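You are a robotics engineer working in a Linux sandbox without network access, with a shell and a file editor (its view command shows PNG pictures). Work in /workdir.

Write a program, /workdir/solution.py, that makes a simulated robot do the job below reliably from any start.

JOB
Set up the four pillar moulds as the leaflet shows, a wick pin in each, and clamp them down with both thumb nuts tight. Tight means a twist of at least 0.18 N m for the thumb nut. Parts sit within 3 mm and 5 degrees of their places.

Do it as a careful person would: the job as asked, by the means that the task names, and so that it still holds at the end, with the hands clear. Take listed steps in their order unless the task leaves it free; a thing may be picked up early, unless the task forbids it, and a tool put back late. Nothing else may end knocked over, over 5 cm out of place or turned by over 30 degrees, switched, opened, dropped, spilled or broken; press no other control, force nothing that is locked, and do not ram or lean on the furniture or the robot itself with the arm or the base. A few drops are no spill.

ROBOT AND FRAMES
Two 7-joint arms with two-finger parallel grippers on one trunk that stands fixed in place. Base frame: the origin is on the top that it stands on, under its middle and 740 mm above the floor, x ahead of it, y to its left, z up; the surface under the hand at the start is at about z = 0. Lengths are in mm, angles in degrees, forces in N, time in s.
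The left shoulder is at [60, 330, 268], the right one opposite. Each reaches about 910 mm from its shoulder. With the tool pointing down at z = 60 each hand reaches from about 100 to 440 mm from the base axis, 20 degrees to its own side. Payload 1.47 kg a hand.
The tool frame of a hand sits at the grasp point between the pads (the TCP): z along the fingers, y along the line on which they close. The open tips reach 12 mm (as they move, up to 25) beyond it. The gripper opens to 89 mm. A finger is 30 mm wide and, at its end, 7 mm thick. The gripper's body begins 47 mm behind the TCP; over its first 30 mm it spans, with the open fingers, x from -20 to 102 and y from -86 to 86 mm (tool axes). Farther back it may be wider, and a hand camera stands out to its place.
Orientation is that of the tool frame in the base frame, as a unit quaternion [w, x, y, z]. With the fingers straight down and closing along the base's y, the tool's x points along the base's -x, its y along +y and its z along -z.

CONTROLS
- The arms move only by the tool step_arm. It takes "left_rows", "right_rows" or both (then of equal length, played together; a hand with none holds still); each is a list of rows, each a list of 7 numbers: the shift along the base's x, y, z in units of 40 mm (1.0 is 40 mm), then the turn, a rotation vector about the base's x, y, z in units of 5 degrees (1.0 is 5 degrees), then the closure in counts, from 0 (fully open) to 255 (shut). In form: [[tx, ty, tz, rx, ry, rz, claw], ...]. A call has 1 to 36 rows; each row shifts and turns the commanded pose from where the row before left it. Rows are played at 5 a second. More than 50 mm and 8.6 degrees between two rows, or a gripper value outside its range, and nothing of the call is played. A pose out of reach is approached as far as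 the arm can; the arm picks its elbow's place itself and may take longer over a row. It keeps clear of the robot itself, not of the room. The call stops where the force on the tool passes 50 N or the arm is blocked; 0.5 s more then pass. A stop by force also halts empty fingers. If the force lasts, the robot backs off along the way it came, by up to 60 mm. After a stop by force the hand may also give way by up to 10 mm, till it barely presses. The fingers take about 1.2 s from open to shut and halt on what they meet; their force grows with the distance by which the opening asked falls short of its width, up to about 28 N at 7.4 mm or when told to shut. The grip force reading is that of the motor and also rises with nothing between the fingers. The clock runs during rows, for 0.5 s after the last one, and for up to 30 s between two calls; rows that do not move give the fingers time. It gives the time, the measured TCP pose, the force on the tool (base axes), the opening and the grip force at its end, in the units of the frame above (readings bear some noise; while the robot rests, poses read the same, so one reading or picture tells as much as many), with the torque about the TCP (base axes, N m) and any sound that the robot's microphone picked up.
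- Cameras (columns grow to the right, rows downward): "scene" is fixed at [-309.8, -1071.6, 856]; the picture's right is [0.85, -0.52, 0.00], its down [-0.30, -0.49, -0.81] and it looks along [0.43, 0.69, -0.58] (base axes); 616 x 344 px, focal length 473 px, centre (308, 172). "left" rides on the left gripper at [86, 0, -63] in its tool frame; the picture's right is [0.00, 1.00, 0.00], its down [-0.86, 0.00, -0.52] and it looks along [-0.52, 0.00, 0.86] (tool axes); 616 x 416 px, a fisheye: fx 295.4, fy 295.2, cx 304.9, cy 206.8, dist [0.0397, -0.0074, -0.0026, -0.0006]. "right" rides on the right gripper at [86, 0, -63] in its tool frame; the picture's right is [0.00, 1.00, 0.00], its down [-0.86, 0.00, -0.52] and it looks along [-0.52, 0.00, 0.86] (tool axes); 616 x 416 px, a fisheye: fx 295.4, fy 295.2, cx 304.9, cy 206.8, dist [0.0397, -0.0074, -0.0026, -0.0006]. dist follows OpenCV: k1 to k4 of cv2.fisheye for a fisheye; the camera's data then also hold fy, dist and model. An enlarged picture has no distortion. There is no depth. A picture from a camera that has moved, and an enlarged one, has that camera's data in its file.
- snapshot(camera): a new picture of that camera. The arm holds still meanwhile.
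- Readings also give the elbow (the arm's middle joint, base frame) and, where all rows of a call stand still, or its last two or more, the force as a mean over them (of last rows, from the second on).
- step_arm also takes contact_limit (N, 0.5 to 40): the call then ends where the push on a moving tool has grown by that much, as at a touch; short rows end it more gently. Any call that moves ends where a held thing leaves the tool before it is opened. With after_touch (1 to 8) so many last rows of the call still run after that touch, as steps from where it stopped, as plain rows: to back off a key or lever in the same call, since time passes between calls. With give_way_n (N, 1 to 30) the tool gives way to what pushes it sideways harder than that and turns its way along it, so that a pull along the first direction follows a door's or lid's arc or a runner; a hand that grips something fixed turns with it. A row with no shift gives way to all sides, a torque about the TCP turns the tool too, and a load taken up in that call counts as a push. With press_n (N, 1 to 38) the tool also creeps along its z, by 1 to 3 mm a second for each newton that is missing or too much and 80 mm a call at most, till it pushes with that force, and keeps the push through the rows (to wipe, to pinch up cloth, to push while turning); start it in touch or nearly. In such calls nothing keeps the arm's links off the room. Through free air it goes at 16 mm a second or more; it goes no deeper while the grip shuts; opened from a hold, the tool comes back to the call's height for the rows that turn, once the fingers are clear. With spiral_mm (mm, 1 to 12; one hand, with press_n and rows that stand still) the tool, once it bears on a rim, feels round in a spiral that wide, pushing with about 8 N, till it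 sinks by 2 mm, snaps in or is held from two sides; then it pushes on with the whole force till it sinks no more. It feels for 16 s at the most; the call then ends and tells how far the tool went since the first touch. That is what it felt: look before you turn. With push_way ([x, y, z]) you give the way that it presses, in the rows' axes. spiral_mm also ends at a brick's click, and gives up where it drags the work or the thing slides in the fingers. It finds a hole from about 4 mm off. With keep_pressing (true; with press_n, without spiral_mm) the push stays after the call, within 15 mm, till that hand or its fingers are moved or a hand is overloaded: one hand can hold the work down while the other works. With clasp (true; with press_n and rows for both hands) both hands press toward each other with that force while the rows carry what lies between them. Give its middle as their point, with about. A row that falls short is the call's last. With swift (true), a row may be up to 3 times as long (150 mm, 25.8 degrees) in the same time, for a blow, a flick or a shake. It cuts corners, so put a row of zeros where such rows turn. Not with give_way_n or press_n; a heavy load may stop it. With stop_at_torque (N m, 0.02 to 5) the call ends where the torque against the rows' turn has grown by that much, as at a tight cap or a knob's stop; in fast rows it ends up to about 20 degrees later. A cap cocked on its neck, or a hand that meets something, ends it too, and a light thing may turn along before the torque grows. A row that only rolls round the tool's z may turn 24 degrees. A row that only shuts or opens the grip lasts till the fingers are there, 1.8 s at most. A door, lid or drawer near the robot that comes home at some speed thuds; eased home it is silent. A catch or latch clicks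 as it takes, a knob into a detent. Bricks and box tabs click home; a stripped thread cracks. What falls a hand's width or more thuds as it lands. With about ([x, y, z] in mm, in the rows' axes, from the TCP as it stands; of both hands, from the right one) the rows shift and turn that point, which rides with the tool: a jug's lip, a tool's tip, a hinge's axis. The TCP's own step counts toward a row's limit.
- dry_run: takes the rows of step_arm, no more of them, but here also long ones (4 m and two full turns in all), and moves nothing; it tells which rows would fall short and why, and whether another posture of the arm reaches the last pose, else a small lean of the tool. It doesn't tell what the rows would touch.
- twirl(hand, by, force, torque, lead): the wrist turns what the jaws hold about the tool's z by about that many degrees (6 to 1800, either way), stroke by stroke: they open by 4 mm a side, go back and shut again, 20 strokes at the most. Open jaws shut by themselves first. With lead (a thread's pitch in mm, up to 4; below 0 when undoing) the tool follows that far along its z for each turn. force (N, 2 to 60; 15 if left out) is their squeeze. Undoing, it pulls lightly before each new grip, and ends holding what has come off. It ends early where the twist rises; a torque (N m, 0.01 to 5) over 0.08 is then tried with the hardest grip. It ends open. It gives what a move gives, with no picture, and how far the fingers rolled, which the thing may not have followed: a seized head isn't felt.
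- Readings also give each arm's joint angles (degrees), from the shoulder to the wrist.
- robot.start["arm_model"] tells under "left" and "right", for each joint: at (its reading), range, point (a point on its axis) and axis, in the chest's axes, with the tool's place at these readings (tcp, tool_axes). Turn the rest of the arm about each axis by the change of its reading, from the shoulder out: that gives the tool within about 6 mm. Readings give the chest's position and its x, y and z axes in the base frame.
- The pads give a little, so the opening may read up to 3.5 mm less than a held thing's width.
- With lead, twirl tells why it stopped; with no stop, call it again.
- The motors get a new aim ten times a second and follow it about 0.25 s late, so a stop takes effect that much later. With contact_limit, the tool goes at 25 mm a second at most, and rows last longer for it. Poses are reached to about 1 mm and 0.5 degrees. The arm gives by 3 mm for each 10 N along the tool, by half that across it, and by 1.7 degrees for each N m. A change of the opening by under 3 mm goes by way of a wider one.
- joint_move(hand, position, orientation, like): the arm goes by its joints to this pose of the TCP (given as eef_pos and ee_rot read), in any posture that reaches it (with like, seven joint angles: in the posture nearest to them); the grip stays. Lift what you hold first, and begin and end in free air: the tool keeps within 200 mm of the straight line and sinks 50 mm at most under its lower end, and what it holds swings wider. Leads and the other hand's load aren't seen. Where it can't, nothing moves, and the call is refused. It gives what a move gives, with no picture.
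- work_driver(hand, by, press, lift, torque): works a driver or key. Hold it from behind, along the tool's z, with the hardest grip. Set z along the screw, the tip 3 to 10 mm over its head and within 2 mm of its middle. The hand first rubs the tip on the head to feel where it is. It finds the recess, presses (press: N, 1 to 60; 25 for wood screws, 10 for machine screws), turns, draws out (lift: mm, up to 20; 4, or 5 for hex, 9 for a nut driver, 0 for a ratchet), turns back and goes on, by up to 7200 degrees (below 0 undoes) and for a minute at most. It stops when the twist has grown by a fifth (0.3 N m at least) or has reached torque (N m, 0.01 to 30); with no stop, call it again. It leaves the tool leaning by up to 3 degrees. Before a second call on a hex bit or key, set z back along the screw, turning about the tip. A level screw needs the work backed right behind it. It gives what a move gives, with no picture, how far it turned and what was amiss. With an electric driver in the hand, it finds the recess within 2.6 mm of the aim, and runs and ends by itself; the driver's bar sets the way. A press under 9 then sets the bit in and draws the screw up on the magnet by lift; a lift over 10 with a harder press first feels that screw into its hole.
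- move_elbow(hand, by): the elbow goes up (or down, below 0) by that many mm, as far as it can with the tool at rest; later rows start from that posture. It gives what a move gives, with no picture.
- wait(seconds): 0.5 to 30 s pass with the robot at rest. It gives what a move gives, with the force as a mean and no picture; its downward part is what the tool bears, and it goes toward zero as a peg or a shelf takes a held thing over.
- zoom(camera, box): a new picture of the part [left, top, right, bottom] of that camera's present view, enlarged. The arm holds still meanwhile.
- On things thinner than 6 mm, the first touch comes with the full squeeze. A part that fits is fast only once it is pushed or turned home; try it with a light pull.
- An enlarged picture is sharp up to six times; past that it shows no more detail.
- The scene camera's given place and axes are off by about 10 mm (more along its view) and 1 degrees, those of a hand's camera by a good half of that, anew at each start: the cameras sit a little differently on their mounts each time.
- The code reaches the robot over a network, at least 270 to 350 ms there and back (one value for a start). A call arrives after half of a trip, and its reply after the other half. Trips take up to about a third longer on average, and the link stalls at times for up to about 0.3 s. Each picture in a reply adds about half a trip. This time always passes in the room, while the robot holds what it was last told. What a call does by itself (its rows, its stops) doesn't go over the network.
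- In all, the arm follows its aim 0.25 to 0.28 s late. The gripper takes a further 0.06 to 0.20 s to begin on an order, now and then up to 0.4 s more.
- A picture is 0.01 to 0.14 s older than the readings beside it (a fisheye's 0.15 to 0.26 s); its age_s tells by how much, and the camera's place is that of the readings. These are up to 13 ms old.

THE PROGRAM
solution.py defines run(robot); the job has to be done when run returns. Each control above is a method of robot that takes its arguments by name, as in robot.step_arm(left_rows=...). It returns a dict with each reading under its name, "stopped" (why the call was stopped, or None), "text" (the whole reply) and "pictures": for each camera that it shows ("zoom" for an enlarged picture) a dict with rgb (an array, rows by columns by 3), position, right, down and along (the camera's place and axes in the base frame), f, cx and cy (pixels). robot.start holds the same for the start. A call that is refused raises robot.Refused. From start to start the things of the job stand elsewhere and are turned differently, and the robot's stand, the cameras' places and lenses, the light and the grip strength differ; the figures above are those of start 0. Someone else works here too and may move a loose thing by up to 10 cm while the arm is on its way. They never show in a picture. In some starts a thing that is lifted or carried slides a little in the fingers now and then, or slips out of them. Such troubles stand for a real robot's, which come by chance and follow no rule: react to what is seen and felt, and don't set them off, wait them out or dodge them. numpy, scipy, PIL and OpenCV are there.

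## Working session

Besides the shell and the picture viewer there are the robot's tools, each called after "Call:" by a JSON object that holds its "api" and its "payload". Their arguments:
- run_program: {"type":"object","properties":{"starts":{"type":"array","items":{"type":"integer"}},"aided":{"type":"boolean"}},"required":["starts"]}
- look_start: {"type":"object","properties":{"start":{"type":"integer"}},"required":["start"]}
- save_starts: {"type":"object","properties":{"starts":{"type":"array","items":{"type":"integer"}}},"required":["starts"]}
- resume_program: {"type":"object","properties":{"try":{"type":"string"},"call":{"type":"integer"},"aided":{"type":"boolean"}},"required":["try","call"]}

Start 0 reads:
time: 0.0
left_eef_pos: [460.4, -48.3, 219.6]
left_ee_rot: [0.0, 0.0, 1.0, 0.0]
left_ft_force: [-0.3, -0.7, -0.8]
left_torque: [0.01, 0.01, 0.02]
left_grip_width: 88.9
left_finger_force: 0.0
left_joint angles: [32.0, 16.2, 13.0, 98.2, -3.9, 66.0, -133.9]
left_elbow: [160.7, 249.8, 534.1]
right_eef_pos: [338.8, -438.8, 345.8]
right_ee_rot: [0.0, 0.0, 1.0, 0.0]
right_ft_force: [0.0, 0.4, -0.6]
right_torque: [0.01, 0.0, -0.01]
right_grip_width: 88.8
right_finger_force: 0.1
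right_joint angles: [-50.4, -37.7, 19.8, 128.3, 11.9, 87.8, 145.0]
right_elbow: [-18.0, -210.3, 528.1]
chest position: [-0.1, -0.1, 267.8]
chest axes: [[1.0, 0.0004, 0.0], [-0.0004, 1.0, 0.0], [0.0, 0.0, 1.0]]
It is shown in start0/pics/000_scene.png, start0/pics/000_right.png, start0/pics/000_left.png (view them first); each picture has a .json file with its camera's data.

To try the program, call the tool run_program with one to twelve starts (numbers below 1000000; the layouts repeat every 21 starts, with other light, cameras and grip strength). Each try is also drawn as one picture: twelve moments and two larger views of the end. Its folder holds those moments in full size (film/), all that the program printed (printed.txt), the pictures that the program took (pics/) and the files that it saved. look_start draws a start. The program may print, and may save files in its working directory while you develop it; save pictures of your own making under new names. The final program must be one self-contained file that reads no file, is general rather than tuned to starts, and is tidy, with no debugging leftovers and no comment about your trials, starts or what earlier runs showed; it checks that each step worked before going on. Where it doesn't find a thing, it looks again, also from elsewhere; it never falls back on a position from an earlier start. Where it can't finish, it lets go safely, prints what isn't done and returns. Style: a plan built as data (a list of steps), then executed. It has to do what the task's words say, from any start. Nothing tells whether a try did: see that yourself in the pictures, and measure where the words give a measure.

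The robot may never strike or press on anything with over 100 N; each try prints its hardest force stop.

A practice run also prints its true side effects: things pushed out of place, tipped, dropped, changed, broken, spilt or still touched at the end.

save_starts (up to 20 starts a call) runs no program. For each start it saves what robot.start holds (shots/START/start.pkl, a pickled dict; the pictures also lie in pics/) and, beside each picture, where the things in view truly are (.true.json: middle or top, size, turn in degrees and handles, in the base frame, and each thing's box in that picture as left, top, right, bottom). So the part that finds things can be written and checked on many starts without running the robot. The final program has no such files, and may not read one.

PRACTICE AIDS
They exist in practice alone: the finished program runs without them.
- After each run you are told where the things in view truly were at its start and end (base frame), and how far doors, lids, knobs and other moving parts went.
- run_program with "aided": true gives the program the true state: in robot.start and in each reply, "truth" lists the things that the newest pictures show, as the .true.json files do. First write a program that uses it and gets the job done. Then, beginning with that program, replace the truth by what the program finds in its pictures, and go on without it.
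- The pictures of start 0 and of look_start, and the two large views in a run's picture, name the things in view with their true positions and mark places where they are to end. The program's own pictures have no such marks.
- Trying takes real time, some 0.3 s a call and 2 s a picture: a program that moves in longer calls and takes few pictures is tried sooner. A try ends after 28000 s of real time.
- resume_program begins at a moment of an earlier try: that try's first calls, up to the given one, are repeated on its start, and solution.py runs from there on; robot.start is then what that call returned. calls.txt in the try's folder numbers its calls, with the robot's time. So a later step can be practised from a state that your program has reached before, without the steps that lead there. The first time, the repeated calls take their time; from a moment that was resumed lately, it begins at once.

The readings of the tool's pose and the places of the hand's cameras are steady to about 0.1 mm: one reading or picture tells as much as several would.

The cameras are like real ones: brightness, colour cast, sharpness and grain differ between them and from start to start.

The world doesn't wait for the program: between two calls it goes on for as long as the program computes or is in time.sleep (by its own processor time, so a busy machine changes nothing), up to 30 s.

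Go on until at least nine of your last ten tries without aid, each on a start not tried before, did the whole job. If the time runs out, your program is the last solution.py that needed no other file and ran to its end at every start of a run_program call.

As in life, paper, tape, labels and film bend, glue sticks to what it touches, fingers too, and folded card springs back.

```bash
cd /workdir; ls -laR . | head -50; cat start0/pics/*.json; nproc; free -g; python3 -c "import cv2, numpy, scipy; print(cv2.__version__, numpy.__version__, scipy.__version__)"
```

```text
.:
total 16
drwxr-xr-x  4 agent agent 4096 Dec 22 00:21 .
drwxr-xr-x 22 root  root  4096 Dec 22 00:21 ..
drwxr-xr-x  2 agent agent 4096 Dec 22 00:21 pics
drwxr-xr-x  3 agent agent 4096 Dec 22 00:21 start0

./pics:
total 8
drwxr-xr-x 2 agent agent 4096 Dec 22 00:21 .
drwxr-xr-x 4 agent agent 4096 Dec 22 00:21 ..

./start0:
total 12
drwxr-xr-x 3 agent agent 4096 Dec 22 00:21 .
drwxr-xr-x 4 agent agent 4096 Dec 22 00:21 ..
drwxr-xr-x 2 agent agent 4096 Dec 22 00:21 pics

./start0/pics:
total 1004
drwxr-xr-x 2 agent agent   4096 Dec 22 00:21 .
drwxr-xr-x 3 agent agent   4096 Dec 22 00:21 ..
-rw-r--r-- 1 agent agent    269 Jan  1  1970 000_left.json
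-rw-r--r-- 1 agent agent 331645 Jan  1  1970 000_left.png
-rw-r--r-- 1 agent agent    272 Jan  1  1970 000_right.json
-rw-r--r-- 1 agent agent 353262 Jan  1  1970 000_right.png
-rw-r--r-- 1 agent agent    197 Jan  1  1970 000_scene.json
-rw-r--r-- 1 agent agent 319373 Jan  1  1970 000_scene.png
{"position": [375.0, -47.5, 283.0], "right": [-0.0015, 1.0, -0.0009], "down": [0.8561, 0.0018, 0.5168], "along": [0.5168, -0.0, -0.8561], "f": 295.4, "cx": 304.9, "cy": 206.8, "fy": 295.2, "dist": [0.0397, -0.0074, -0.0026, -0.0006], "model": "fisheye", "age_s": 0.201}{"position": [253.0, -438.5, 408.3], "right": [-0.0011, 1.0, -0.0013], "down": [0.8561, 0.0016, 0.5169], "along": [0.5169, -0.0004, -0.8561], "f": 295.4, "cx": 304.9, "cy": 206.8, "fy": 295.2, "dist": [0.0397, -0.0074, -0.0026, -0.0006], "model": "fisheye", "age_s": 0.18}{"position": [-309.8, -1071.6, 856.0], "right": [0.8521, -0.5233, 0.0], "down": [-0.3034, -0.494, -0.8148], "along": [0.4264, 0.6943, -0.5797], "f": 472.6, "cx": 308.0, "cy": 172.0, "age_s": 0.043}2
               total        used        free      shared  buff/cache   available
Mem:               3           0           3           0           0           3
Swap:              0           0           0
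4.12.0 2.3.5 1.16.1
```

View /workdir/start0/pics/000_scene.png

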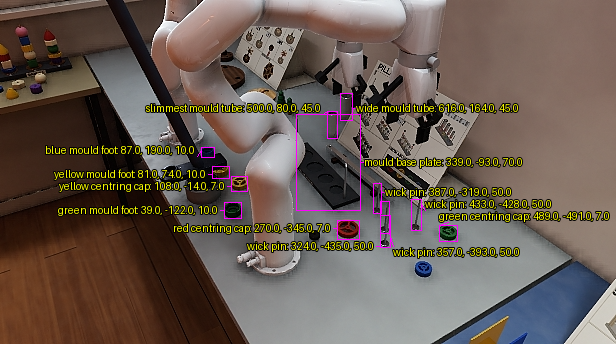

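View /workdir/start0/pics/000_right.png

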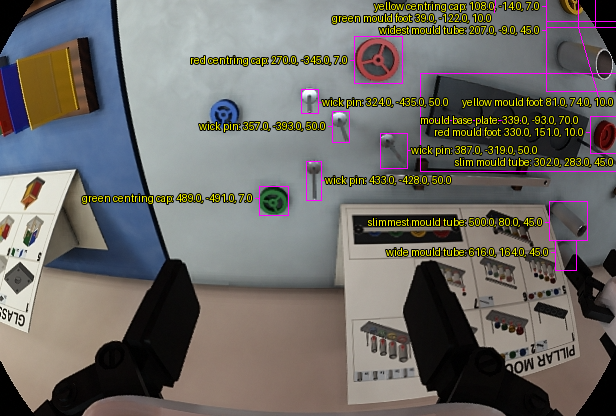

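View /workdir/start0/pics/000_left.png

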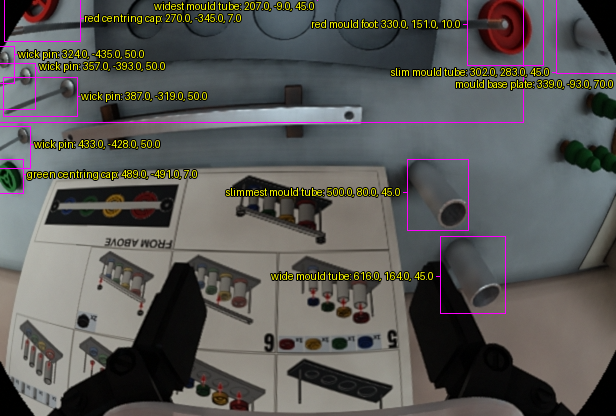

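Call:
{"api": "save_starts", "payload": {"starts": [0,1,2,3,4,5,6,7,8,9,10,11,12,13,14,15,16,17,18,19]}}

```text
shots/0: start.pkl, pics/000_scene.true.json, pics/000_right.true.json, pics/000_left.true.json
shots/1: start.pkl, pics/000_scene.true.json, pics/000_right.true.json, pics/000_left.true.json
shots/2: start.pkl, pics/000_scene.true.json, pics/000_right.true.json, pics/000_left.true.json
shots/3: start.pkl, pics/000_scene.true.json, pics/000_right.true.json, pics/000_left.true.json
shots/4: start.pkl, pics/000_scene.true.json, pics/000_right.true.json, pics/000_left.true.json
shots/5: start.pkl, pics/000_scene.true.json, pics/000_right.true.json, pics/000_left.true.json
shots/6: start.pkl, pics/000_scene.true.json, pics/000_right.true.json, pics/000_left.true.json
shots/7: start.pkl, pics/000_scene.true.json, pics/000_right.true.json, pics/000_left.true.json
shots/8: start.pkl, pics/000_scene.true.json, pics/000_right.true.json, pics/000_left.true.json
shots/9: start.pkl, pics/000_scene.true.json, pics/000_right.true.json, pics/000_left.true.json
shots/10: start.pkl, pics/000_scene.true.json, pics/000_right.true.json, pics/000_left.true.json
shots/11: start.pkl, pics/000_scene.true.json, pics/000_right.true.json, pics/000_left.true.json
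shots/12: start.pkl, pics/000_scene.true.json, pics/000_right.true.json, pics/000_left.true.json
shots/13: start.pkl, pics/000_scene.true.json, pics/000_right.true.json, pics/000_left.true.json
shots/14: start.pkl, pics/000_scene.true.json, pics/000_right.true.json, pics/000_left.true.json
shots/15: start.pkl, pics/000_scene.true.json, pics/000_right.true.json, pics/000_left.true.json
shots/16: start.pkl, pics/000_scene.true.json, pics/000_right.true.json, pics/000_left.true.json
shots/17: start.pkl, pics/000_scene.true.json, pics/000_right.true.json, pics/000_left.true.json
shots/18: start.pkl, pics/000_scene.true.json, pics/000_right.true.json, pics/000_left.true.json
shots/19: start.pkl, pics/000_scene.true.json, pics/000_right.true.json, pics/000_left.true.json
```

Call:
{"api": "look_start", "payload": {"start": 1}}

```text
time: 0.0
left_eef_pos: [378.0, 102.1, 336.7]
left_ee_rot: [0.0, 0.0, 1.0, 0.0]
left_ft_force: [-0.8, -0.1, 0.6]
left_torque: [0.01, 0.03, -0.01]
left_grip_width: 88.8
left_finger_force: 0.0
left_joint angles: [43.6, -17.1, -6.7, 116.4, -2.0, 80.6, -142.5]
left_elbow: [36.2, 358.0, 561.4]
right_eef_pos: [418.2, -198.3, 292.0]
right_ee_rot: [0.0, 0.0, 1.0, 0.0]
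right_ft_force: [0.4, -0.5, -0.1]
right_torque: [0.01, -0.02, 0.0]
right_grip_width: 89.1
right_finger_force: 0.0
right_joint angles: [80.2, -31.1, -48.2, 124.3, -23.2, 78.6, -138.7]
right_elbow: [78.5, -456.7, 537.0]
chest position: [-0.0, -0.1, 268.1]
chest axes: [[1.0, 0.0004, 0.0], [-0.0004, 1.0, 0.0], [0.0, 0.0, 1.0]]
pictures: runs/002_start1/pics/000_scene.png, runs/002_start1/pics/000_right.png, runs/002_start1/pics/000_left.png
```

```bash
cd /workdir; ls shots/0/pics; cat shots/0/pics/*.true.json; python3 -c "
import pickle
d=pickle.load(open('shots/0/start.pkl','rb'))
for k,v in d.items():
    if k=='pictures':
        for c,p in v.items(): print(c,{a:(b if a!='rgb' else b.shape) for a,b in p.items()})
    else: print(k,repr(v))
"
```

```text
000_left.json
000_left.png
000_left.true.json
000_right.json
000_right.png
000_right.true.json
000_scene.json
000_scene.png
000_scene.true.json
{"time_s": 0.0, "things": [{"name": "mould base plate", "centre": [339.0, -93.0, 70.0], "size": [330.0, 90.0, 140.0], "yaw": -94.0, "tilt": 0, "foot_top_z": [0.0, 140.0], "box": [-18, -24, 523, 122]}, {"name": "red mould foot", "centre": [330.0, 151.0, 10.0], "size": [58.0, 58.0, 20.0], "yaw": 29.0, "tilt": 0, "foot_top_z": [0.0, 20.0], "box": [467, -14, 543, 65]}, {"name": "wick pin", "centre": [387.0, -319.0, 50.0], "size": [22.0, 22.0, 100.0], "yaw": -115.0, "tilt": 0, "foot_top_z": [0.0, 100.0], "box": [3, 77, 77, 116]}, {"name": "widest mould tube", "centre": [207.0, -9.0, 45.0], "size": [48.0, 48.0, 90.0], "yaw": -134.0, "tilt": 0, "foot_top_z": [0.0, 90.0], "box": [321, -138, 405, -87]}, {"name": "red centring cap", "centre": [270.0, -345.0, 7.0], "size": [58.0, 58.0, 14.0], "yaw": -76.0, "tilt": 0, "foot_top_z": [0.0, 14.0], "box": [4, -48, 80, 41]}, {"name": "yellow mould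 foot", "centre": [81.0, 74.0, 10.0], "size": [52.0, 52.0, 20.0], "yaw": -163.0, "tilt": 0, "foot_top_z": [0.0, 20.0]}, {"name": "wick pin", "centre": [324.0, -435.0, 50.0], "size": [22.0, 22.0, 100.0], "yaw": -62.0, "tilt": 0, "foot_top_z": [0.0, 100.0], "box": [-26, 46, 14, 83]}, {"name": "wide mould tube", "centre": [616.0, 164.0, 45.0], "size": [42.0, 42.0, 90.0], "yaw": 18.0, "tilt": 0, "foot_top_z": [0.0, 90.0], "box": [440, 236, 505, 313]}, {"name": "yellow centring cap", "centre": [108.0, -14.0, 7.0], "size": [52.0, 52.0, 14.0], "yaw": 128.0, "tilt": 0, "foot_top_z": [0.0, 14.0]}, {"name": "green mould foot", "centre": [39.0, -122.0, 10.0], "size": [46.0, 46.0, 20.0], "yaw": -9.0, "tilt": 0, "foot_top_z": [0.0, 20.0]}, {"name": "wick pin", "centre": [357.0, -393.0, 50.0], "size": [22.0, 22.0, 100.0], "yaw": -94.0, "tilt": 0, "foot_top_z": [0.0, 100.0], "box": [-32, 63, 35, 109]}, {"name": "slim mould tube", "centre": [302.0, 283.0, 45.0], "size": [36.0, 36.0, 90.0], "yaw": 84.0, "tilt": 0, "foot_top_z": [0.0, 90.0], "box": [556, -11, 633, 73]}, {"name": "green centring cap", "centre": [489.0, -491.0, 7.0], "size": [46.0, 46.0, 14.0], "yaw": -104.0, "tilt": 0, "foot_top_z": [0.0, 14.0], "box": [-3, 159, 23, 193]}, {"name": "blue mould foot", "centre": [87.0, 190.0, 10.0], "size": [40.0, 40.0, 20.0], "yaw": -133.0, "tilt": 0, "foot_top_z": [0.0, 20.0]}, {"name": "wick pin", "centre": [433.0, -428.0, 50.0], "size": [22.0, 22.0, 100.0], "yaw": -112.0, "tilt": 0, "foot_top_z": [0.0, 100.0], "box": [-30, 126, 30, 168]}, {"name": "slimmest mould tube", "centre": [500.0, 80.0, 45.0], "size": [30.0, 30.0, 90.0], "yaw": 28.0, "tilt": 0, "foot_top_z": [0.0, 90.0], "box": [407, 159, 468, 230]}]}{"time_s": 0.0, "things": [{"name": "mould base plate", "centre": [339.0, -93.0,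 70.0], "size": [330.0, 90.0, 140.0], "yaw": -94.0, "tilt": 0, "foot_top_z": [0.0, 140.0], "box": [420, 73, 627, 171]}, {"name": "red mould foot", "centre": [330.0, 151.0, 10.0], "size": [58.0, 58.0, 20.0], "yaw": 29.0, "tilt": 0, "foot_top_z": [0.0, 20.0], "box": [590, 116, 618, 153]}, {"name": "wick pin", "centre": [387.0, -319.0, 50.0], "size": [22.0, 22.0, 100.0], "yaw": -115.0, "tilt": 0, "foot_top_z": [0.0, 100.0], "box": [380, 133, 407, 168]}, {"name": "widest mould tube", "centre": [207.0, -9.0, 45.0], "size": [48.0, 48.0, 90.0], "yaw": -134.0, "tilt": 0, "foot_top_z": [0.0, 90.0], "box": [546, 21, 620, 91]}, {"name": "red centring cap", "centre": [270.0, -345.0, 7.0], "size": [58.0, 58.0, 14.0], "yaw": -76.0, "tilt": 0, "foot_top_z": [0.0, 14.0], "box": [354, 36, 402, 83]}, {"name": "yellow mould foot", "centre": [81.0, 74.0, 10.0], "size": [52.0, 52.0, 20.0], "yaw": -163.0, "tilt": 0, "foot_top_z": [0.0, 20.0], "box": [578, -27, 618, 27]}, {"name": "wick pin", "centre": [324.0, -435.0, 50.0], "size": [22.0, 22.0, 100.0], "yaw": -62.0, "tilt": 0, "foot_top_z": [0.0, 100.0], "box": [301, 89, 318, 113]}, {"name": "wide mould tube", "centre": [616.0, 164.0, 45.0], "size": [42.0, 42.0, 90.0], "yaw": 18.0, "tilt": 0, "foot_top_z": [0.0, 90.0], "box": [555, 240, 576, 270]}, {"name": "yellow centring cap", "centre": [108.0, -14.0, 7.0], "size": [52.0, 52.0, 14.0], "yaw": 128.0, "tilt": 0, "foot_top_z": [0.0, 14.0], "box": [546, -30, 595, 27]}, {"name": "green mould foot", "centre": [39.0, -122.0, 10.0], "size": [46.0, 46.0, 20.0], "yaw": -9.0, "tilt": 0, "foot_top_z": [0.0, 20.0], "box": [498, -85, 546, -38]}, {"name": "wick pin", "centre": [357.0, -393.0, 50.0], "size": [22.0, 22.0, 100.0], "yaw": -94.0, "tilt": 0, "foot_top_z": [0.0, 100.0], "box": [332, 111, 349, 142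]}, {"name": "slim mould tube", "centre": [302.0, 283.0, 45.0], "size": [36.0, 36.0, 90.0], "yaw": 84.0, "tilt": 0, "foot_top_z": [0.0, 90.0], "box": [627, 120, 647, 147]}, {"name": "green centring cap", "centre": [489.0, -491.0, 7.0], "size": [46.0, 46.0, 14.0], "yaw": -104.0, "tilt": 0, "foot_top_z": [0.0, 14.0], "box": [259, 186, 288, 215]}, {"name": "blue mould foot", "centre": [87.0, 190.0, 10.0], "size": [40.0, 40.0, 20.0], "yaw": -133.0, "tilt": 0, "foot_top_z": [0.0, 20.0]}, {"name": "wick pin", "centre": [433.0, -428.0, 50.0], "size": [22.0, 22.0, 100.0], "yaw": -112.0, "tilt": 0, "foot_top_z": [0.0, 100.0], "box": [306, 161, 321, 200]}, {"name": "slimmest mould tube", "centre": [500.0, 80.0, 45.0], "size": [30.0, 30.0, 90.0], "yaw": 28.0, "tilt": 0, "foot_top_z": [0.0, 90.0], "box": [549, 201, 587, 240]}]}{"time_s": 0.0, "things": [{"name": "mould base plate", "centre": [339.0, -93.0, 70.0], "size": [330.0, 90.0, 140.0], "yaw": -94.0, "tilt": 0, "foot_top_z": [0.0, 140.0], "box": [296, 114, 360, 210]}, {"name": "red mould foot", "centre": [330.0, 151.0, 10.0], "size": [58.0, 58.0, 20.0], "yaw": 29.0, "tilt": 0, "foot_top_z": [0.0, 20.0]}, {"name": "wick pin", "centre": [387.0, -319.0, 50.0], "size": [22.0, 22.0, 100.0], "yaw": -115.0, "tilt": 0, "foot_top_z": [0.0, 100.0], "box": [373, 183, 381, 213]}, {"name": "widest mould tube", "centre": [207.0, -9.0, 45.0], "size": [48.0, 48.0, 90.0], "yaw": -134.0, "tilt": 0, "foot_top_z": [0.0, 90.0]}, {"name": "red centring cap", "centre": [270.0, -345.0, 7.0], "size": [58.0, 58.0, 14.0], "yaw": -76.0, "tilt": 0, "foot_top_z": [0.0, 14.0], "box": [337, 220, 359, 239]}, {"name": "yellow mould foot", "centre": [81.0, 74.0, 10.0], "size": [52.0, 52.0, 20.0], "yaw": -163.0, "tilt": 0, "foot_top_z": [0.0, 20.0], "box": [212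, 166, 229, 178]}, {"name": "wick pin", "centre": [324.0, -435.0, 50.0], "size": [22.0, 22.0, 100.0], "yaw": -62.0, "tilt": 0, "foot_top_z": [0.0, 100.0], "box": [380, 215, 390, 247]}, {"name": "wide mould tube", "centre": [616.0, 164.0, 45.0], "size": [42.0, 42.0, 90.0], "yaw": 18.0, "tilt": 0, "foot_top_z": [0.0, 90.0], "box": [340, 93, 352, 120]}, {"name": "yellow centring cap", "centre": [108.0, -14.0, 7.0], "size": [52.0, 52.0, 14.0], "yaw": 128.0, "tilt": 0, "foot_top_z": [0.0, 14.0], "box": [231, 176, 247, 191]}, {"name": "green mould foot", "centre": [39.0, -122.0, 10.0], "size": [46.0, 46.0, 20.0], "yaw": -9.0, "tilt": 0, "foot_top_z": [0.0, 20.0], "box": [224, 202, 241, 218]}, {"name": "wick pin", "centre": [357.0, -393.0, 50.0], "size": [22.0, 22.0, 100.0], "yaw": -94.0, "tilt": 0, "foot_top_z": [0.0, 100.0], "box": [380, 201, 389, 233]}, {"name": "slim mould tube", "centre": [302.0, 283.0, 45.0], "size": [36.0, 36.0, 90.0], "yaw": 84.0, "tilt": 0, "foot_top_z": [0.0, 90.0]}, {"name": "green centring cap", "centre": [489.0, -491.0, 7.0], "size": [46.0, 46.0, 14.0], "yaw": -104.0, "tilt": 0, "foot_top_z": [0.0, 14.0], "box": [439, 225, 457, 241]}, {"name": "blue mould foot", "centre": [87.0, 190.0, 10.0], "size": [40.0, 40.0, 20.0], "yaw": -133.0, "tilt": 0, "foot_top_z": [0.0, 20.0], "box": [201, 147, 214, 157]}, {"name": "wick pin", "centre": [433.0, -428.0, 50.0], "size": [22.0, 22.0, 100.0], "yaw": -112.0, "tilt": 0, "foot_top_z": [0.0, 100.0], "box": [411, 199, 421, 230]}, {"name": "slimmest mould tube", "centre": [500.0, 80.0, 45.0], "size": [30.0, 30.0, 90.0], "yaw": 28.0, "tilt": 0, "foot_top_z": [0.0, 90.0], "box": [327, 111, 337, 138]}]}stopped None
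text 'time: 0.0\nleft_eef_pos: [460.4, -48.3, 219.6]\nleft_ee_rot: [0.0, 0.0, 1.0, 0.0]\nleft_ft_force: [-0.3, -0.7, -0.8]\nleft_torque: [0.01, 0.01, 0.02]\nleft_grip_width: 88.9\nleft_finger_force: 0.0\nleft_joint angles: [32.0, 16.2, 13.0, 98.2, -3.9, 66.0, -133.9]\nleft_elbow: [160.7, 249.8, 534.1]\nright_eef_pos: [338.8, -438.8, 345.8]\nright_ee_rot: [0.0, 0.0, 1.0, 0.0]\nright_ft_force: [0.0, 0.4, -0.6]\nright_torque: [0.01, 0.0, -0.01]\nright_grip_width: 88.8\nright_finger_force: 0.1\nright_joint angles: [-50.4, -37.7, 19.8, 128.3, 11.9, 87.8, 145.0]\nright_elbow: [-18.0, -210.3, 528.1]\nchest position: [-0.1, -0.1, 267.8]\nchest axes: [[1.0, 0.0004, 0.0], [-0.0004, 1.0, 0.0], [0.0, 0.0, 1.0]]'
time 0.0
left_eef_pos [460.4, -48.3, 219.6]
left_ee_rot [0.0, 0.0, 1.0, 0.0]
left_ft_force [-0.3, -0.7, -0.8]
left_torque [0.01, 0.01, 0.02]
left_grip_width 88.9
left_finger_force 0.0
left_joint angles [32.0, 16.2, 13.0, 98.2, -3.9, 66.0, -133.9]
left_elbow [160.7, 249.8, 534.1]
right_eef_pos [338.8, -438.8, 345.8]
right_ee_rot [0.0, 0.0, 1.0, 0.0]
right_ft_force [0.0, 0.4, -0.6]
right_torque [0.01, 0.0, -0.01]
right_grip_width 88.8
right_finger_force 0.1
right_joint angles [-50.4, -37.7, 19.8, 128.3, 11.9, 87.8, 145.0]
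right_elbow [-18.0, -210.3, 528.1]
chest position [-0.1, -0.1, 267.8]
chest axes [[1.0, 0.0004, 0.0], [-0.0004, 1.0, 0.0], [0.0, 0.0, 1.0]]
scene {'position': array([ -309.8, -1071.6,   856. ]), 'right': array([ 0.8521, -0.5233,  0.    ]), 'down': array([-0.3034, -0.494 , -0.8148]), 'along': array([ 0.4264,  0.6943, -0.5797]), 'f': 472.6, 'cx': 308.0, 'cy': 172.0, 'age_s': 0.043, 'rgb': (344, 616, 3)}
right {'position': array([ 253. , -438.5,  408.3]), 'right': array([-0.0011,  1.    , -0.0013]), 'down': array([0.8561, 0.0016, 0.5169]), 'along': array([ 5.169e-01, -4.000e-04, -8.561e-01]), 'f': 295.4, 'cx': 304.9, 'cy': 206.8, 'fy': 295.2, 'dist': array([ 0.0397, -0.0074, -0.0026, -0.0006]), 'model': 'fisheye', 'age_s': 0.18, 'rgb': (416, 616, 3)}
left {'position': array([375. , -47.5, 283. ]), 'right': array([-1.5e-03,  1.0e+00, -9.0e-04]), 'down': array([0.8561, 0.0018, 0.5168]), 'along': array([ 0.5168, -0.    , -0.8561]), 'f': 295.4, 'cx': 304.9, 'cy': 206.8, 'fy': 295.2, 'dist': array([ 0.0397, -0.0074, -0.0026, -0.0006]), 'model': 'fisheye', 'age_s': 0.201, 'rgb': (416, 616, 3)}
arm_model {'left': {'at': [31.97, 16.21, 12.99, 98.23, -3.94, 66.01, -133.91], 'range': [[-175.0, 175.0], [-116.0, 118.0], [-175.0, 175.0], [-3.0, 181.0], [-175.0, 175.0], [-95.0, 178.0], [-175.0, 175.0]], 'point': [[60.0, 330.0, 0.0], [60.0, 330.0, 0.0], [129.4, 286.7, 281.4], [164.8, 250.7, 267.1], [407.6, 6.4, 198.5], [407.6, 6.4, 198.5], [460.3, -48.3, 101.5]], 'axis': [[0.0, 0.0, -1.0], [0.5295, 0.8483, 0.0], [-0.2368, 0.1478, -0.9603], [0.6991, 0.7123, -0.0627], [-0.6339, 0.6579, 0.4066], [0.7201, 0.6938, 0.0], [0.0, 0.0, 1.0]], 'slides': [False, False, False, False, False, False, False], 'tcp': [460.3, -48.3, -48.3], 'tool_axes': [[-1.0, -0.0004, 0.0], [-0.0004, 1.0, 0.0], [0.0, 0.0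, -1.0]]}, 'right': {'at': [-50.37, -37.71, 19.76, 128.3, 11.94, 87.79, 145.01], 'range': [[-175.0, 175.0], [-116.0, 118.0], [-175.0, 175.0], [-3.0, 181.0], [-175.0, 175.0], [-95.0, 178.0], [-175.0, 175.0]], 'point': [[60.0, -330.0, 0.0], [60.0, -330.0, 0.0], [-54.3, -192.0, 231.8], [-15.7, -210.7, 262.0], [276.3, -395.4, 324.6], [276.3, -395.4, 324.6], [338.6, -439.0, 227.6]], 'axis': [[0.0, 0.0, 1.0], [0.7701, 0.6379, 0.0], [-0.3902, 0.4711, 0.7911], [0.5542, 0.8063, -0.2068], [0.8189, -0.5727, -0.0386], [0.5731, 0.8195, -0.0001], [-0.0001, -0.0001, -1.0]], 'slides': [False, False, False, False, False, False, False], 'tcp': [338.6, -439.0, 77.8], 'tool_axes': [[-1.0, -0.0004, 0.0001], [-0.0004, 1.0, -0.0001], [-0.0001, -0.0001, -1.0]]}}
```

View /workdir/runs/002_start1/pics/000_scene.png

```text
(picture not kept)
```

View /workdir/runs/002_start1/pics/000_left.png

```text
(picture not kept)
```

View /workdir/runs/002_start1/pics/000_right.png

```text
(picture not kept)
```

```bash
cd /workdir; cat > /tmp/lay.py <<'E'
import json,glob,pickle
import numpy as np
for s in range(20):
    things={}
    for c in ['scene','left','right']:
        d=json.load(open(f'shots/{s}/pics/000_{c}.true.json'))
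        for t in d['things']:
            things[(t['name'],tuple(t['centre']))]=t
    st=pickle.load(open(f'shots/{s}/start.pkl','rb'))
    print('START',s,st['left_eef_pos'],st['right_eef_pos'],st['pictures']['scene']['position'],st['chest position'], len(things))
    if s<4:
      for k in sorted(things): print('   ',k,things[k]['size'],things[k]['yaw'], [x for x in things[k] if x not in('name','centre','size','yaw','tilt','foot_top_z','box')])
    else: print('   ',[(k[1],things[k]['yaw']) for k in things if 'plate' in k[0]], sorted(set(k[0] for k in things if not any(w in k[0] for w in ['foot','tube','pin','plate']))))
E
python3 /tmp/lay.py; python3 -c "import matplotlib; print(matplotlib.__version__)"; pip list 2>/dev/null
```

```text
START 0 [460.4, -48.3, 219.6] [338.8, -438.8, 345.8] [ -309.8 -1071.6   856. ] [-0.1, -0.1, 267.8] 16
    ('blue mould foot', (87.0, 190.0, 10.0)) [40.0, 40.0, 20.0] -133.0 []
    ('green centring cap', (489.0, -491.0, 7.0)) [46.0, 46.0, 14.0] -104.0 []
    ('green mould foot', (39.0, -122.0, 10.0)) [46.0, 46.0, 20.0] -9.0 []
    ('mould base plate', (339.0, -93.0, 70.0)) [330.0, 90.0, 140.0] -94.0 []
    ('red centring cap', (270.0, -345.0, 7.0)) [58.0, 58.0, 14.0] -76.0 []
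    ('red mould foot', (330.0, 151.0, 10.0)) [58.0, 58.0, 20.0] 29.0 []
    ('slim mould tube', (302.0, 283.0, 45.0)) [36.0, 36.0, 90.0] 84.0 []
    ('slimmest mould tube', (500.0, 80.0, 45.0)) [30.0, 30.0, 90.0] 28.0 []
    ('wick pin', (324.0, -435.0, 50.0)) [22.0, 22.0, 100.0] -62.0 []
    ('wick pin', (357.0, -393.0, 50.0)) [22.0, 22.0, 100.0] -94.0 []
    ('wick pin', (387.0, -319.0, 50.0)) [22.0, 22.0, 100.0] -115.0 []
    ('wick pin', (433.0, -428.0, 50.0)) [22.0, 22.0, 100.0] -112.0 []
    ('wide mould tube', (616.0, 164.0, 45.0)) [42.0, 42.0, 90.0] 18.0 []
    ('widest mould tube', (207.0, -9.0, 45.0)) [48.0, 48.0, 90.0] -134.0 []
    ('yellow centring cap', (108.0, -14.0, 7.0)) [52.0, 52.0, 14.0] 128.0 []
    ('yellow mould foot', (81.0, 74.0, 10.0)) [52.0, 52.0, 20.0] -163.0 []
START 1 [378.0, 102.1, 336.7] [418.2, -198.3, 292.0] [139.2 827.6 645.6] [-0.0, -0.1, 268.1] 16
    ('blue mould foot', (351.0, 453.0, 10.0)) [40.0, 40.0, 20.0] -27.0 []
    ('green centring cap', (262.0, 16.0, 7.0)) [46.0, 46.0, 14.0] -146.0 []
    ('green mould foot', (366.0, 348.0, 10.0)) [46.0, 46.0, 20.0] -36.0 []
    ('mould base plate', (394.0, 106.0, 70.0)) [330.0, 90.0, 140.0] -96.0 []
    ('red centring cap', (292.0, -189.0, 7.0)) [58.0, 58.0, 14.0] -53.0 []
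    ('red mould foot', (454.0, 351.0, 10.0)) [58.0, 58.0, 20.0] 176.0 []
    ('slim mould tube', (70.0, 227.0, 45.0)) [36.0, 36.0, 90.0] 177.0 []
    ('slimmest mould tube', (236.0, 184.0, 45.0)) [30.0, 30.0, 90.0] 78.0 []
    ('wick pin', (389.0, -92.0, 50.0)) [22.0, 22.0, 100.0] -90.0 []
    ('wick pin', (424.0, -184.0, 50.0)) [22.0, 22.0, 100.0] -59.0 []
    ('wick pin', (503.0, -122.0, 50.0)) [22.0, 22.0, 100.0] -119.0 []
    ('wick pin', (511.0, -178.0, 50.0)) [22.0, 22.0, 100.0] -61.0 []
    ('wide mould tube', (426.0, 457.0, 45.0)) [42.0, 42.0, 90.0] -36.0 []
    ('widest mould tube', (526.0, 352.0, 45.0)) [48.0, 48.0, 90.0] -85.0 []
    ('yellow centring cap', (276.0, 113.0, 7.0)) [52.0, 52.0, 14.0] -71.0 []
    ('yellow mould foot', (213.0, 351.0, 10.0)) [52.0, 52.0, 20.0] -87.0 []
START 2 [459.8, 52.5, 254.2] [484.9, -416.1, 251.6] [ -76.6 -178.4 1102.5] [0.1, 0.1, 267.9] 16
    ('blue centring cap', (434.0, -285.0, 7.0)) [40.0, 40.0, 14.0] 64.0 []
    ('blue mould foot', (438.0, 272.0, 10.0)) [40.0, 40.0, 20.0] 96.0 []
    ('green centring cap', (218.0, -279.0, 7.0)) [46.0, 46.0, 14.0] -107.0 []
    ('green mould foot', (22.0, 225.0, 10.0)) [46.0, 46.0, 20.0] -32.0 []
    ('mould base plate', (252.0, 67.0, 70.0)) [330.0, 90.0, 140.0] -90.0 []
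    ('red centring cap', (132.0, 114.0, 7.0)) [58.0, 58.0, 14.0] 63.0 []
    ('slim mould tube', (369.0, 401.0, 45.0)) [36.0, 36.0, 90.0] -58.0 []
    ('slimmest mould tube', (161.0, 261.0, 45.0)) [30.0, 30.0, 90.0] 104.0 []
    ('wick pin', (262.0, -205.0, 50.0)) [22.0, 22.0, 100.0] -74.0 []
    ('wick pin', (341.0, -259.0, 50.0)) [22.0, 22.0, 100.0] -58.0 []
    ('wick pin', (341.0, -199.0, 50.0)) [22.0, 22.0, 100.0] -112.0 []
    ('wick pin', (389.0, -131.0, 50.0)) [22.0, 22.0, 100.0] -102.0 []
    ('wide mould tube', (298.0, 311.0, 45.0)) [42.0, 42.0, 90.0] -158.0 []
    ('widest mould tube', (472.0, 347.0, 45.0)) [48.0, 48.0, 90.0] -61.0 []
    ('yellow centring cap', (131.0, -64.0, 7.0)) [52.0, 52.0, 14.0] 112.0 []
    ('yellow mould foot', (179.0, 356.0, 10.0)) [52.0, 52.0, 20.0] 6.0 []
START 3 [462.6, 9.3, 278.3] [458.6, -447.1, 243.7] [ 32.1 850.7 505.2] [0.1, 0.0, 268.2] 16
    ('blue centring cap', (254.0, -75.0, 7.0)) [40.0, 40.0, 14.0] -87.0 []
    ('blue mould foot', (402.0, 316.0, 10.0)) [40.0, 40.0, 20.0] 3.0 []
    ('green centring cap', (595.0, -342.0, 7.0)) [46.0, 46.0, 14.0] -109.0 []
    ('mould base plate', (376.0, 73.0, 70.0)) [330.0, 90.0, 140.0] -89.0 []
    ('red centring cap', (327.0, -222.0, 7.0)) [58.0, 58.0, 14.0] -97.0 []
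    ('red mould foot', (207.0, 17.0, 10.0)) [58.0, 58.0, 20.0] -176.0 []
    ('slim mould tube', (328.0, 327.0, 45.0)) [36.0, 36.0, 90.0] 17.0 []
    ('slimmest mould tube', (415.0, 384.0, 45.0)) [30.0, 30.0, 90.0] -7.0 []
    ('wick pin', (393.0, -277.0, 50.0)) [22.0, 22.0, 100.0] -73.0 []
    ('wick pin', (421.0, -171.0, 50.0)) [22.0, 22.0, 100.0] -61.0 []
    ('wick pin', (458.0, -308.0, 50.0)) [22.0, 22.0, 100.0] -72.0 []
    ('wick pin', (500.0, -151.0, 50.0)) [22.0, 22.0, 100.0] -59.0 []
    ('wide mould tube', (279.0, 433.0, 45.0)) [42.0, 42.0, 90.0] 142.0 []
    ('widest mould tube', (151.0, 415.0, 45.0)) [48.0, 48.0, 90.0] -29.0 []
    ('yellow centring cap', (391.0, -380.0, 7.0)) [52.0, 52.0, 14.0] -137.0 []
    ('yellow mould foot', (230.0, 130.0, 10.0)) [52.0, 52.0, 20.0] -98.0 []
START 4 [462.3, -21.1, 252.6] [379.1, -527.0, 264.3] [  28.6 -148.4 1111. ] [-0.2, -0.3, 268.0] 16
    [((319.0, 65.0, 70.0), -90.0)] ['green centring cap', 'red centring cap', 'yellow centring cap']
START 5 [428.3, 175.1, 281.7] [357.0, -161.3, 321.2] [ -96.9    6.8 1137.1] [-0.0, 0.0, 268.1] 16
    [((341.0, 174.0, 70.0), -89.0)] ['green centring cap', 'red centring cap', 'yellow centring cap']
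START 6 [452.4, 96.8, 269.7] [394.9, -241.2, 335.8] [ -39.1 -334.8  928.7] [-0.2, -0.1, 268.0] 16
    [((389.0, 192.0, 70.0), -95.0)] ['green centring cap', 'red centring cap', 'yellow centring cap']
START 7 [386.2, 65.1, 328.8] [372.9, -274.1, 349.7] [134.5 734.2 856.9] [0.1, 0.1, 268.1] 16
    [((368.0, 119.0, 70.0), -88.0)] ['green centring cap', 'red centring cap', 'yellow centring cap']
START 8 [462.8, 8.8, 294.6] [366.1, -283.2, 336.1] [114.6 744.6 730.7] [0.0, -0.0, 268.0] 16
    [((247.0, 138.0, 70.0), 180.0)] ['green centring cap', 'red centring cap', 'yellow centring cap']
START 9 [478.4, 118.6, 277.5] [397.2, -237.7, 341.1] [-101.2 -317.3  959.8] [0.3, -0.1, 268.1] 16
    [((325.0, 89.0, 70.0), -95.0)] ['blue centring cap', 'green centring cap', 'red centring cap', 'yellow centring cap']
START 10 [456.9, -72.2, 256.4] [427.8, -477.0, 268.0] [ -441.5 -1284.6  1151.3] [0.3, 0.1, 268.0] 16
    [((369.0, 15.0, 70.0), -90.0)] ['green centring cap', 'red centring cap', 'yellow centring cap']
START 11 [385.5, -68.2, 342.4] [384.9, -454.7, 281.9] [ -32.2  -80.9 1078.3] [-0.2, 0.2, 268.1] 16
    [((303.0, -13.0, 70.0), -89.0)] ['green centring cap', 'red centring cap', 'yellow centring cap']
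START 12 [435.6, 156.0, 259.7] [442.6, -269.7, 251.0] [ 23.2 827.9 687.1] [-0.0, 0.1, 267.9] 16
    [((399.0, 123.0, 70.0), -92.0)] ['blue centring cap', 'green centring cap', 'red centring cap', 'yellow centring cap']
START 13 [438.4, 148.4, 257.8] [404.1, -225.4, 286.1] [-256.7 -456.7 1195.3] [0.0, 0.0, 268.1] 16
    [((327.0, 131.0, 70.0), 85.0)] ['green centring cap', 'red centring cap', 'yellow centring cap']
START 14 [423.3, 187.6, 275.4] [484.9, -251.8, 243.0] [-136.9 -302.   956.3] [0.1, 0.1, 268.0] 16
    [((328.0, 174.0, 70.0), -88.0)] ['green centring cap', 'red centring cap', 'yellow centring cap']
START 15 [385.4, 69.6, 281.5] [283.1, -662.6, 272.0] [-75.1 873.9 551.5] [-0.1, -0.1, 268.0] 16
    [((388.0, 119.0, 70.0), -90.0)] ['green centring cap', 'red centring cap', 'yellow centring cap']
START 16 [375.0, 112.9, 304.5] [407.2, -219.8, 290.7] [  57.7 -387.4  918.6] [0.0, -0.1, 268.2] 16
    [((376.0, 129.0, 70.0), -90.0)] ['green centring cap', 'red centring cap', 'yellow centring cap']
START 17 [440.2, 142.7, 265.8] [395.1, -241.2, 269.5] [ -82.3 -422.8  855.1] [0.1, -0.0, 267.9] 16
    [((374.0, 147.0, 70.0), -92.0)] ['green centring cap', 'red centring cap', 'yellow centring cap']
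START 18 [368.0, 133.0, 317.4] [391.5, -246.8, 308.1] [-119.7 -484.2  775.8] [0.2, 0.0, 267.9] 16
    [((387.0, 89.0, 70.0), -87.0)] ['green centring cap', 'red centring cap', 'yellow centring cap']
START 19 [389.1, -44.1, 283.0] [374.8, -519.7, 305.3] [ -497.8 -1217.7  1131.2] [-0.0, -0.1, 268.0] 16
    [((332.0, 47.0, 70.0), -102.0)] ['green centring cap', 'red centring cap', 'yellow centring cap']Traceback (most recent call last):
  File "<string>", line 1, in <module>
    import matplotlib; print(matplotlib.__version__)
    ^^^^^^^^^^^^^^^^^
ModuleNotFoundError: No module named 'matplotlib'
```

```bash
cd /workdir; python3 -c "
from PIL import Image
for part in range(2):
  W=Image.new('RGB',(616*3,344*4))
  for i in range(10):
    s=part*10+i
    W.paste(Image.open(f'shots/{s}/pics/000_scene.png'),((i%3)*616,(i//3)*344))
  W.save(f'/tmp/scenes{part}.png')
"
```

```text
(no output)
```

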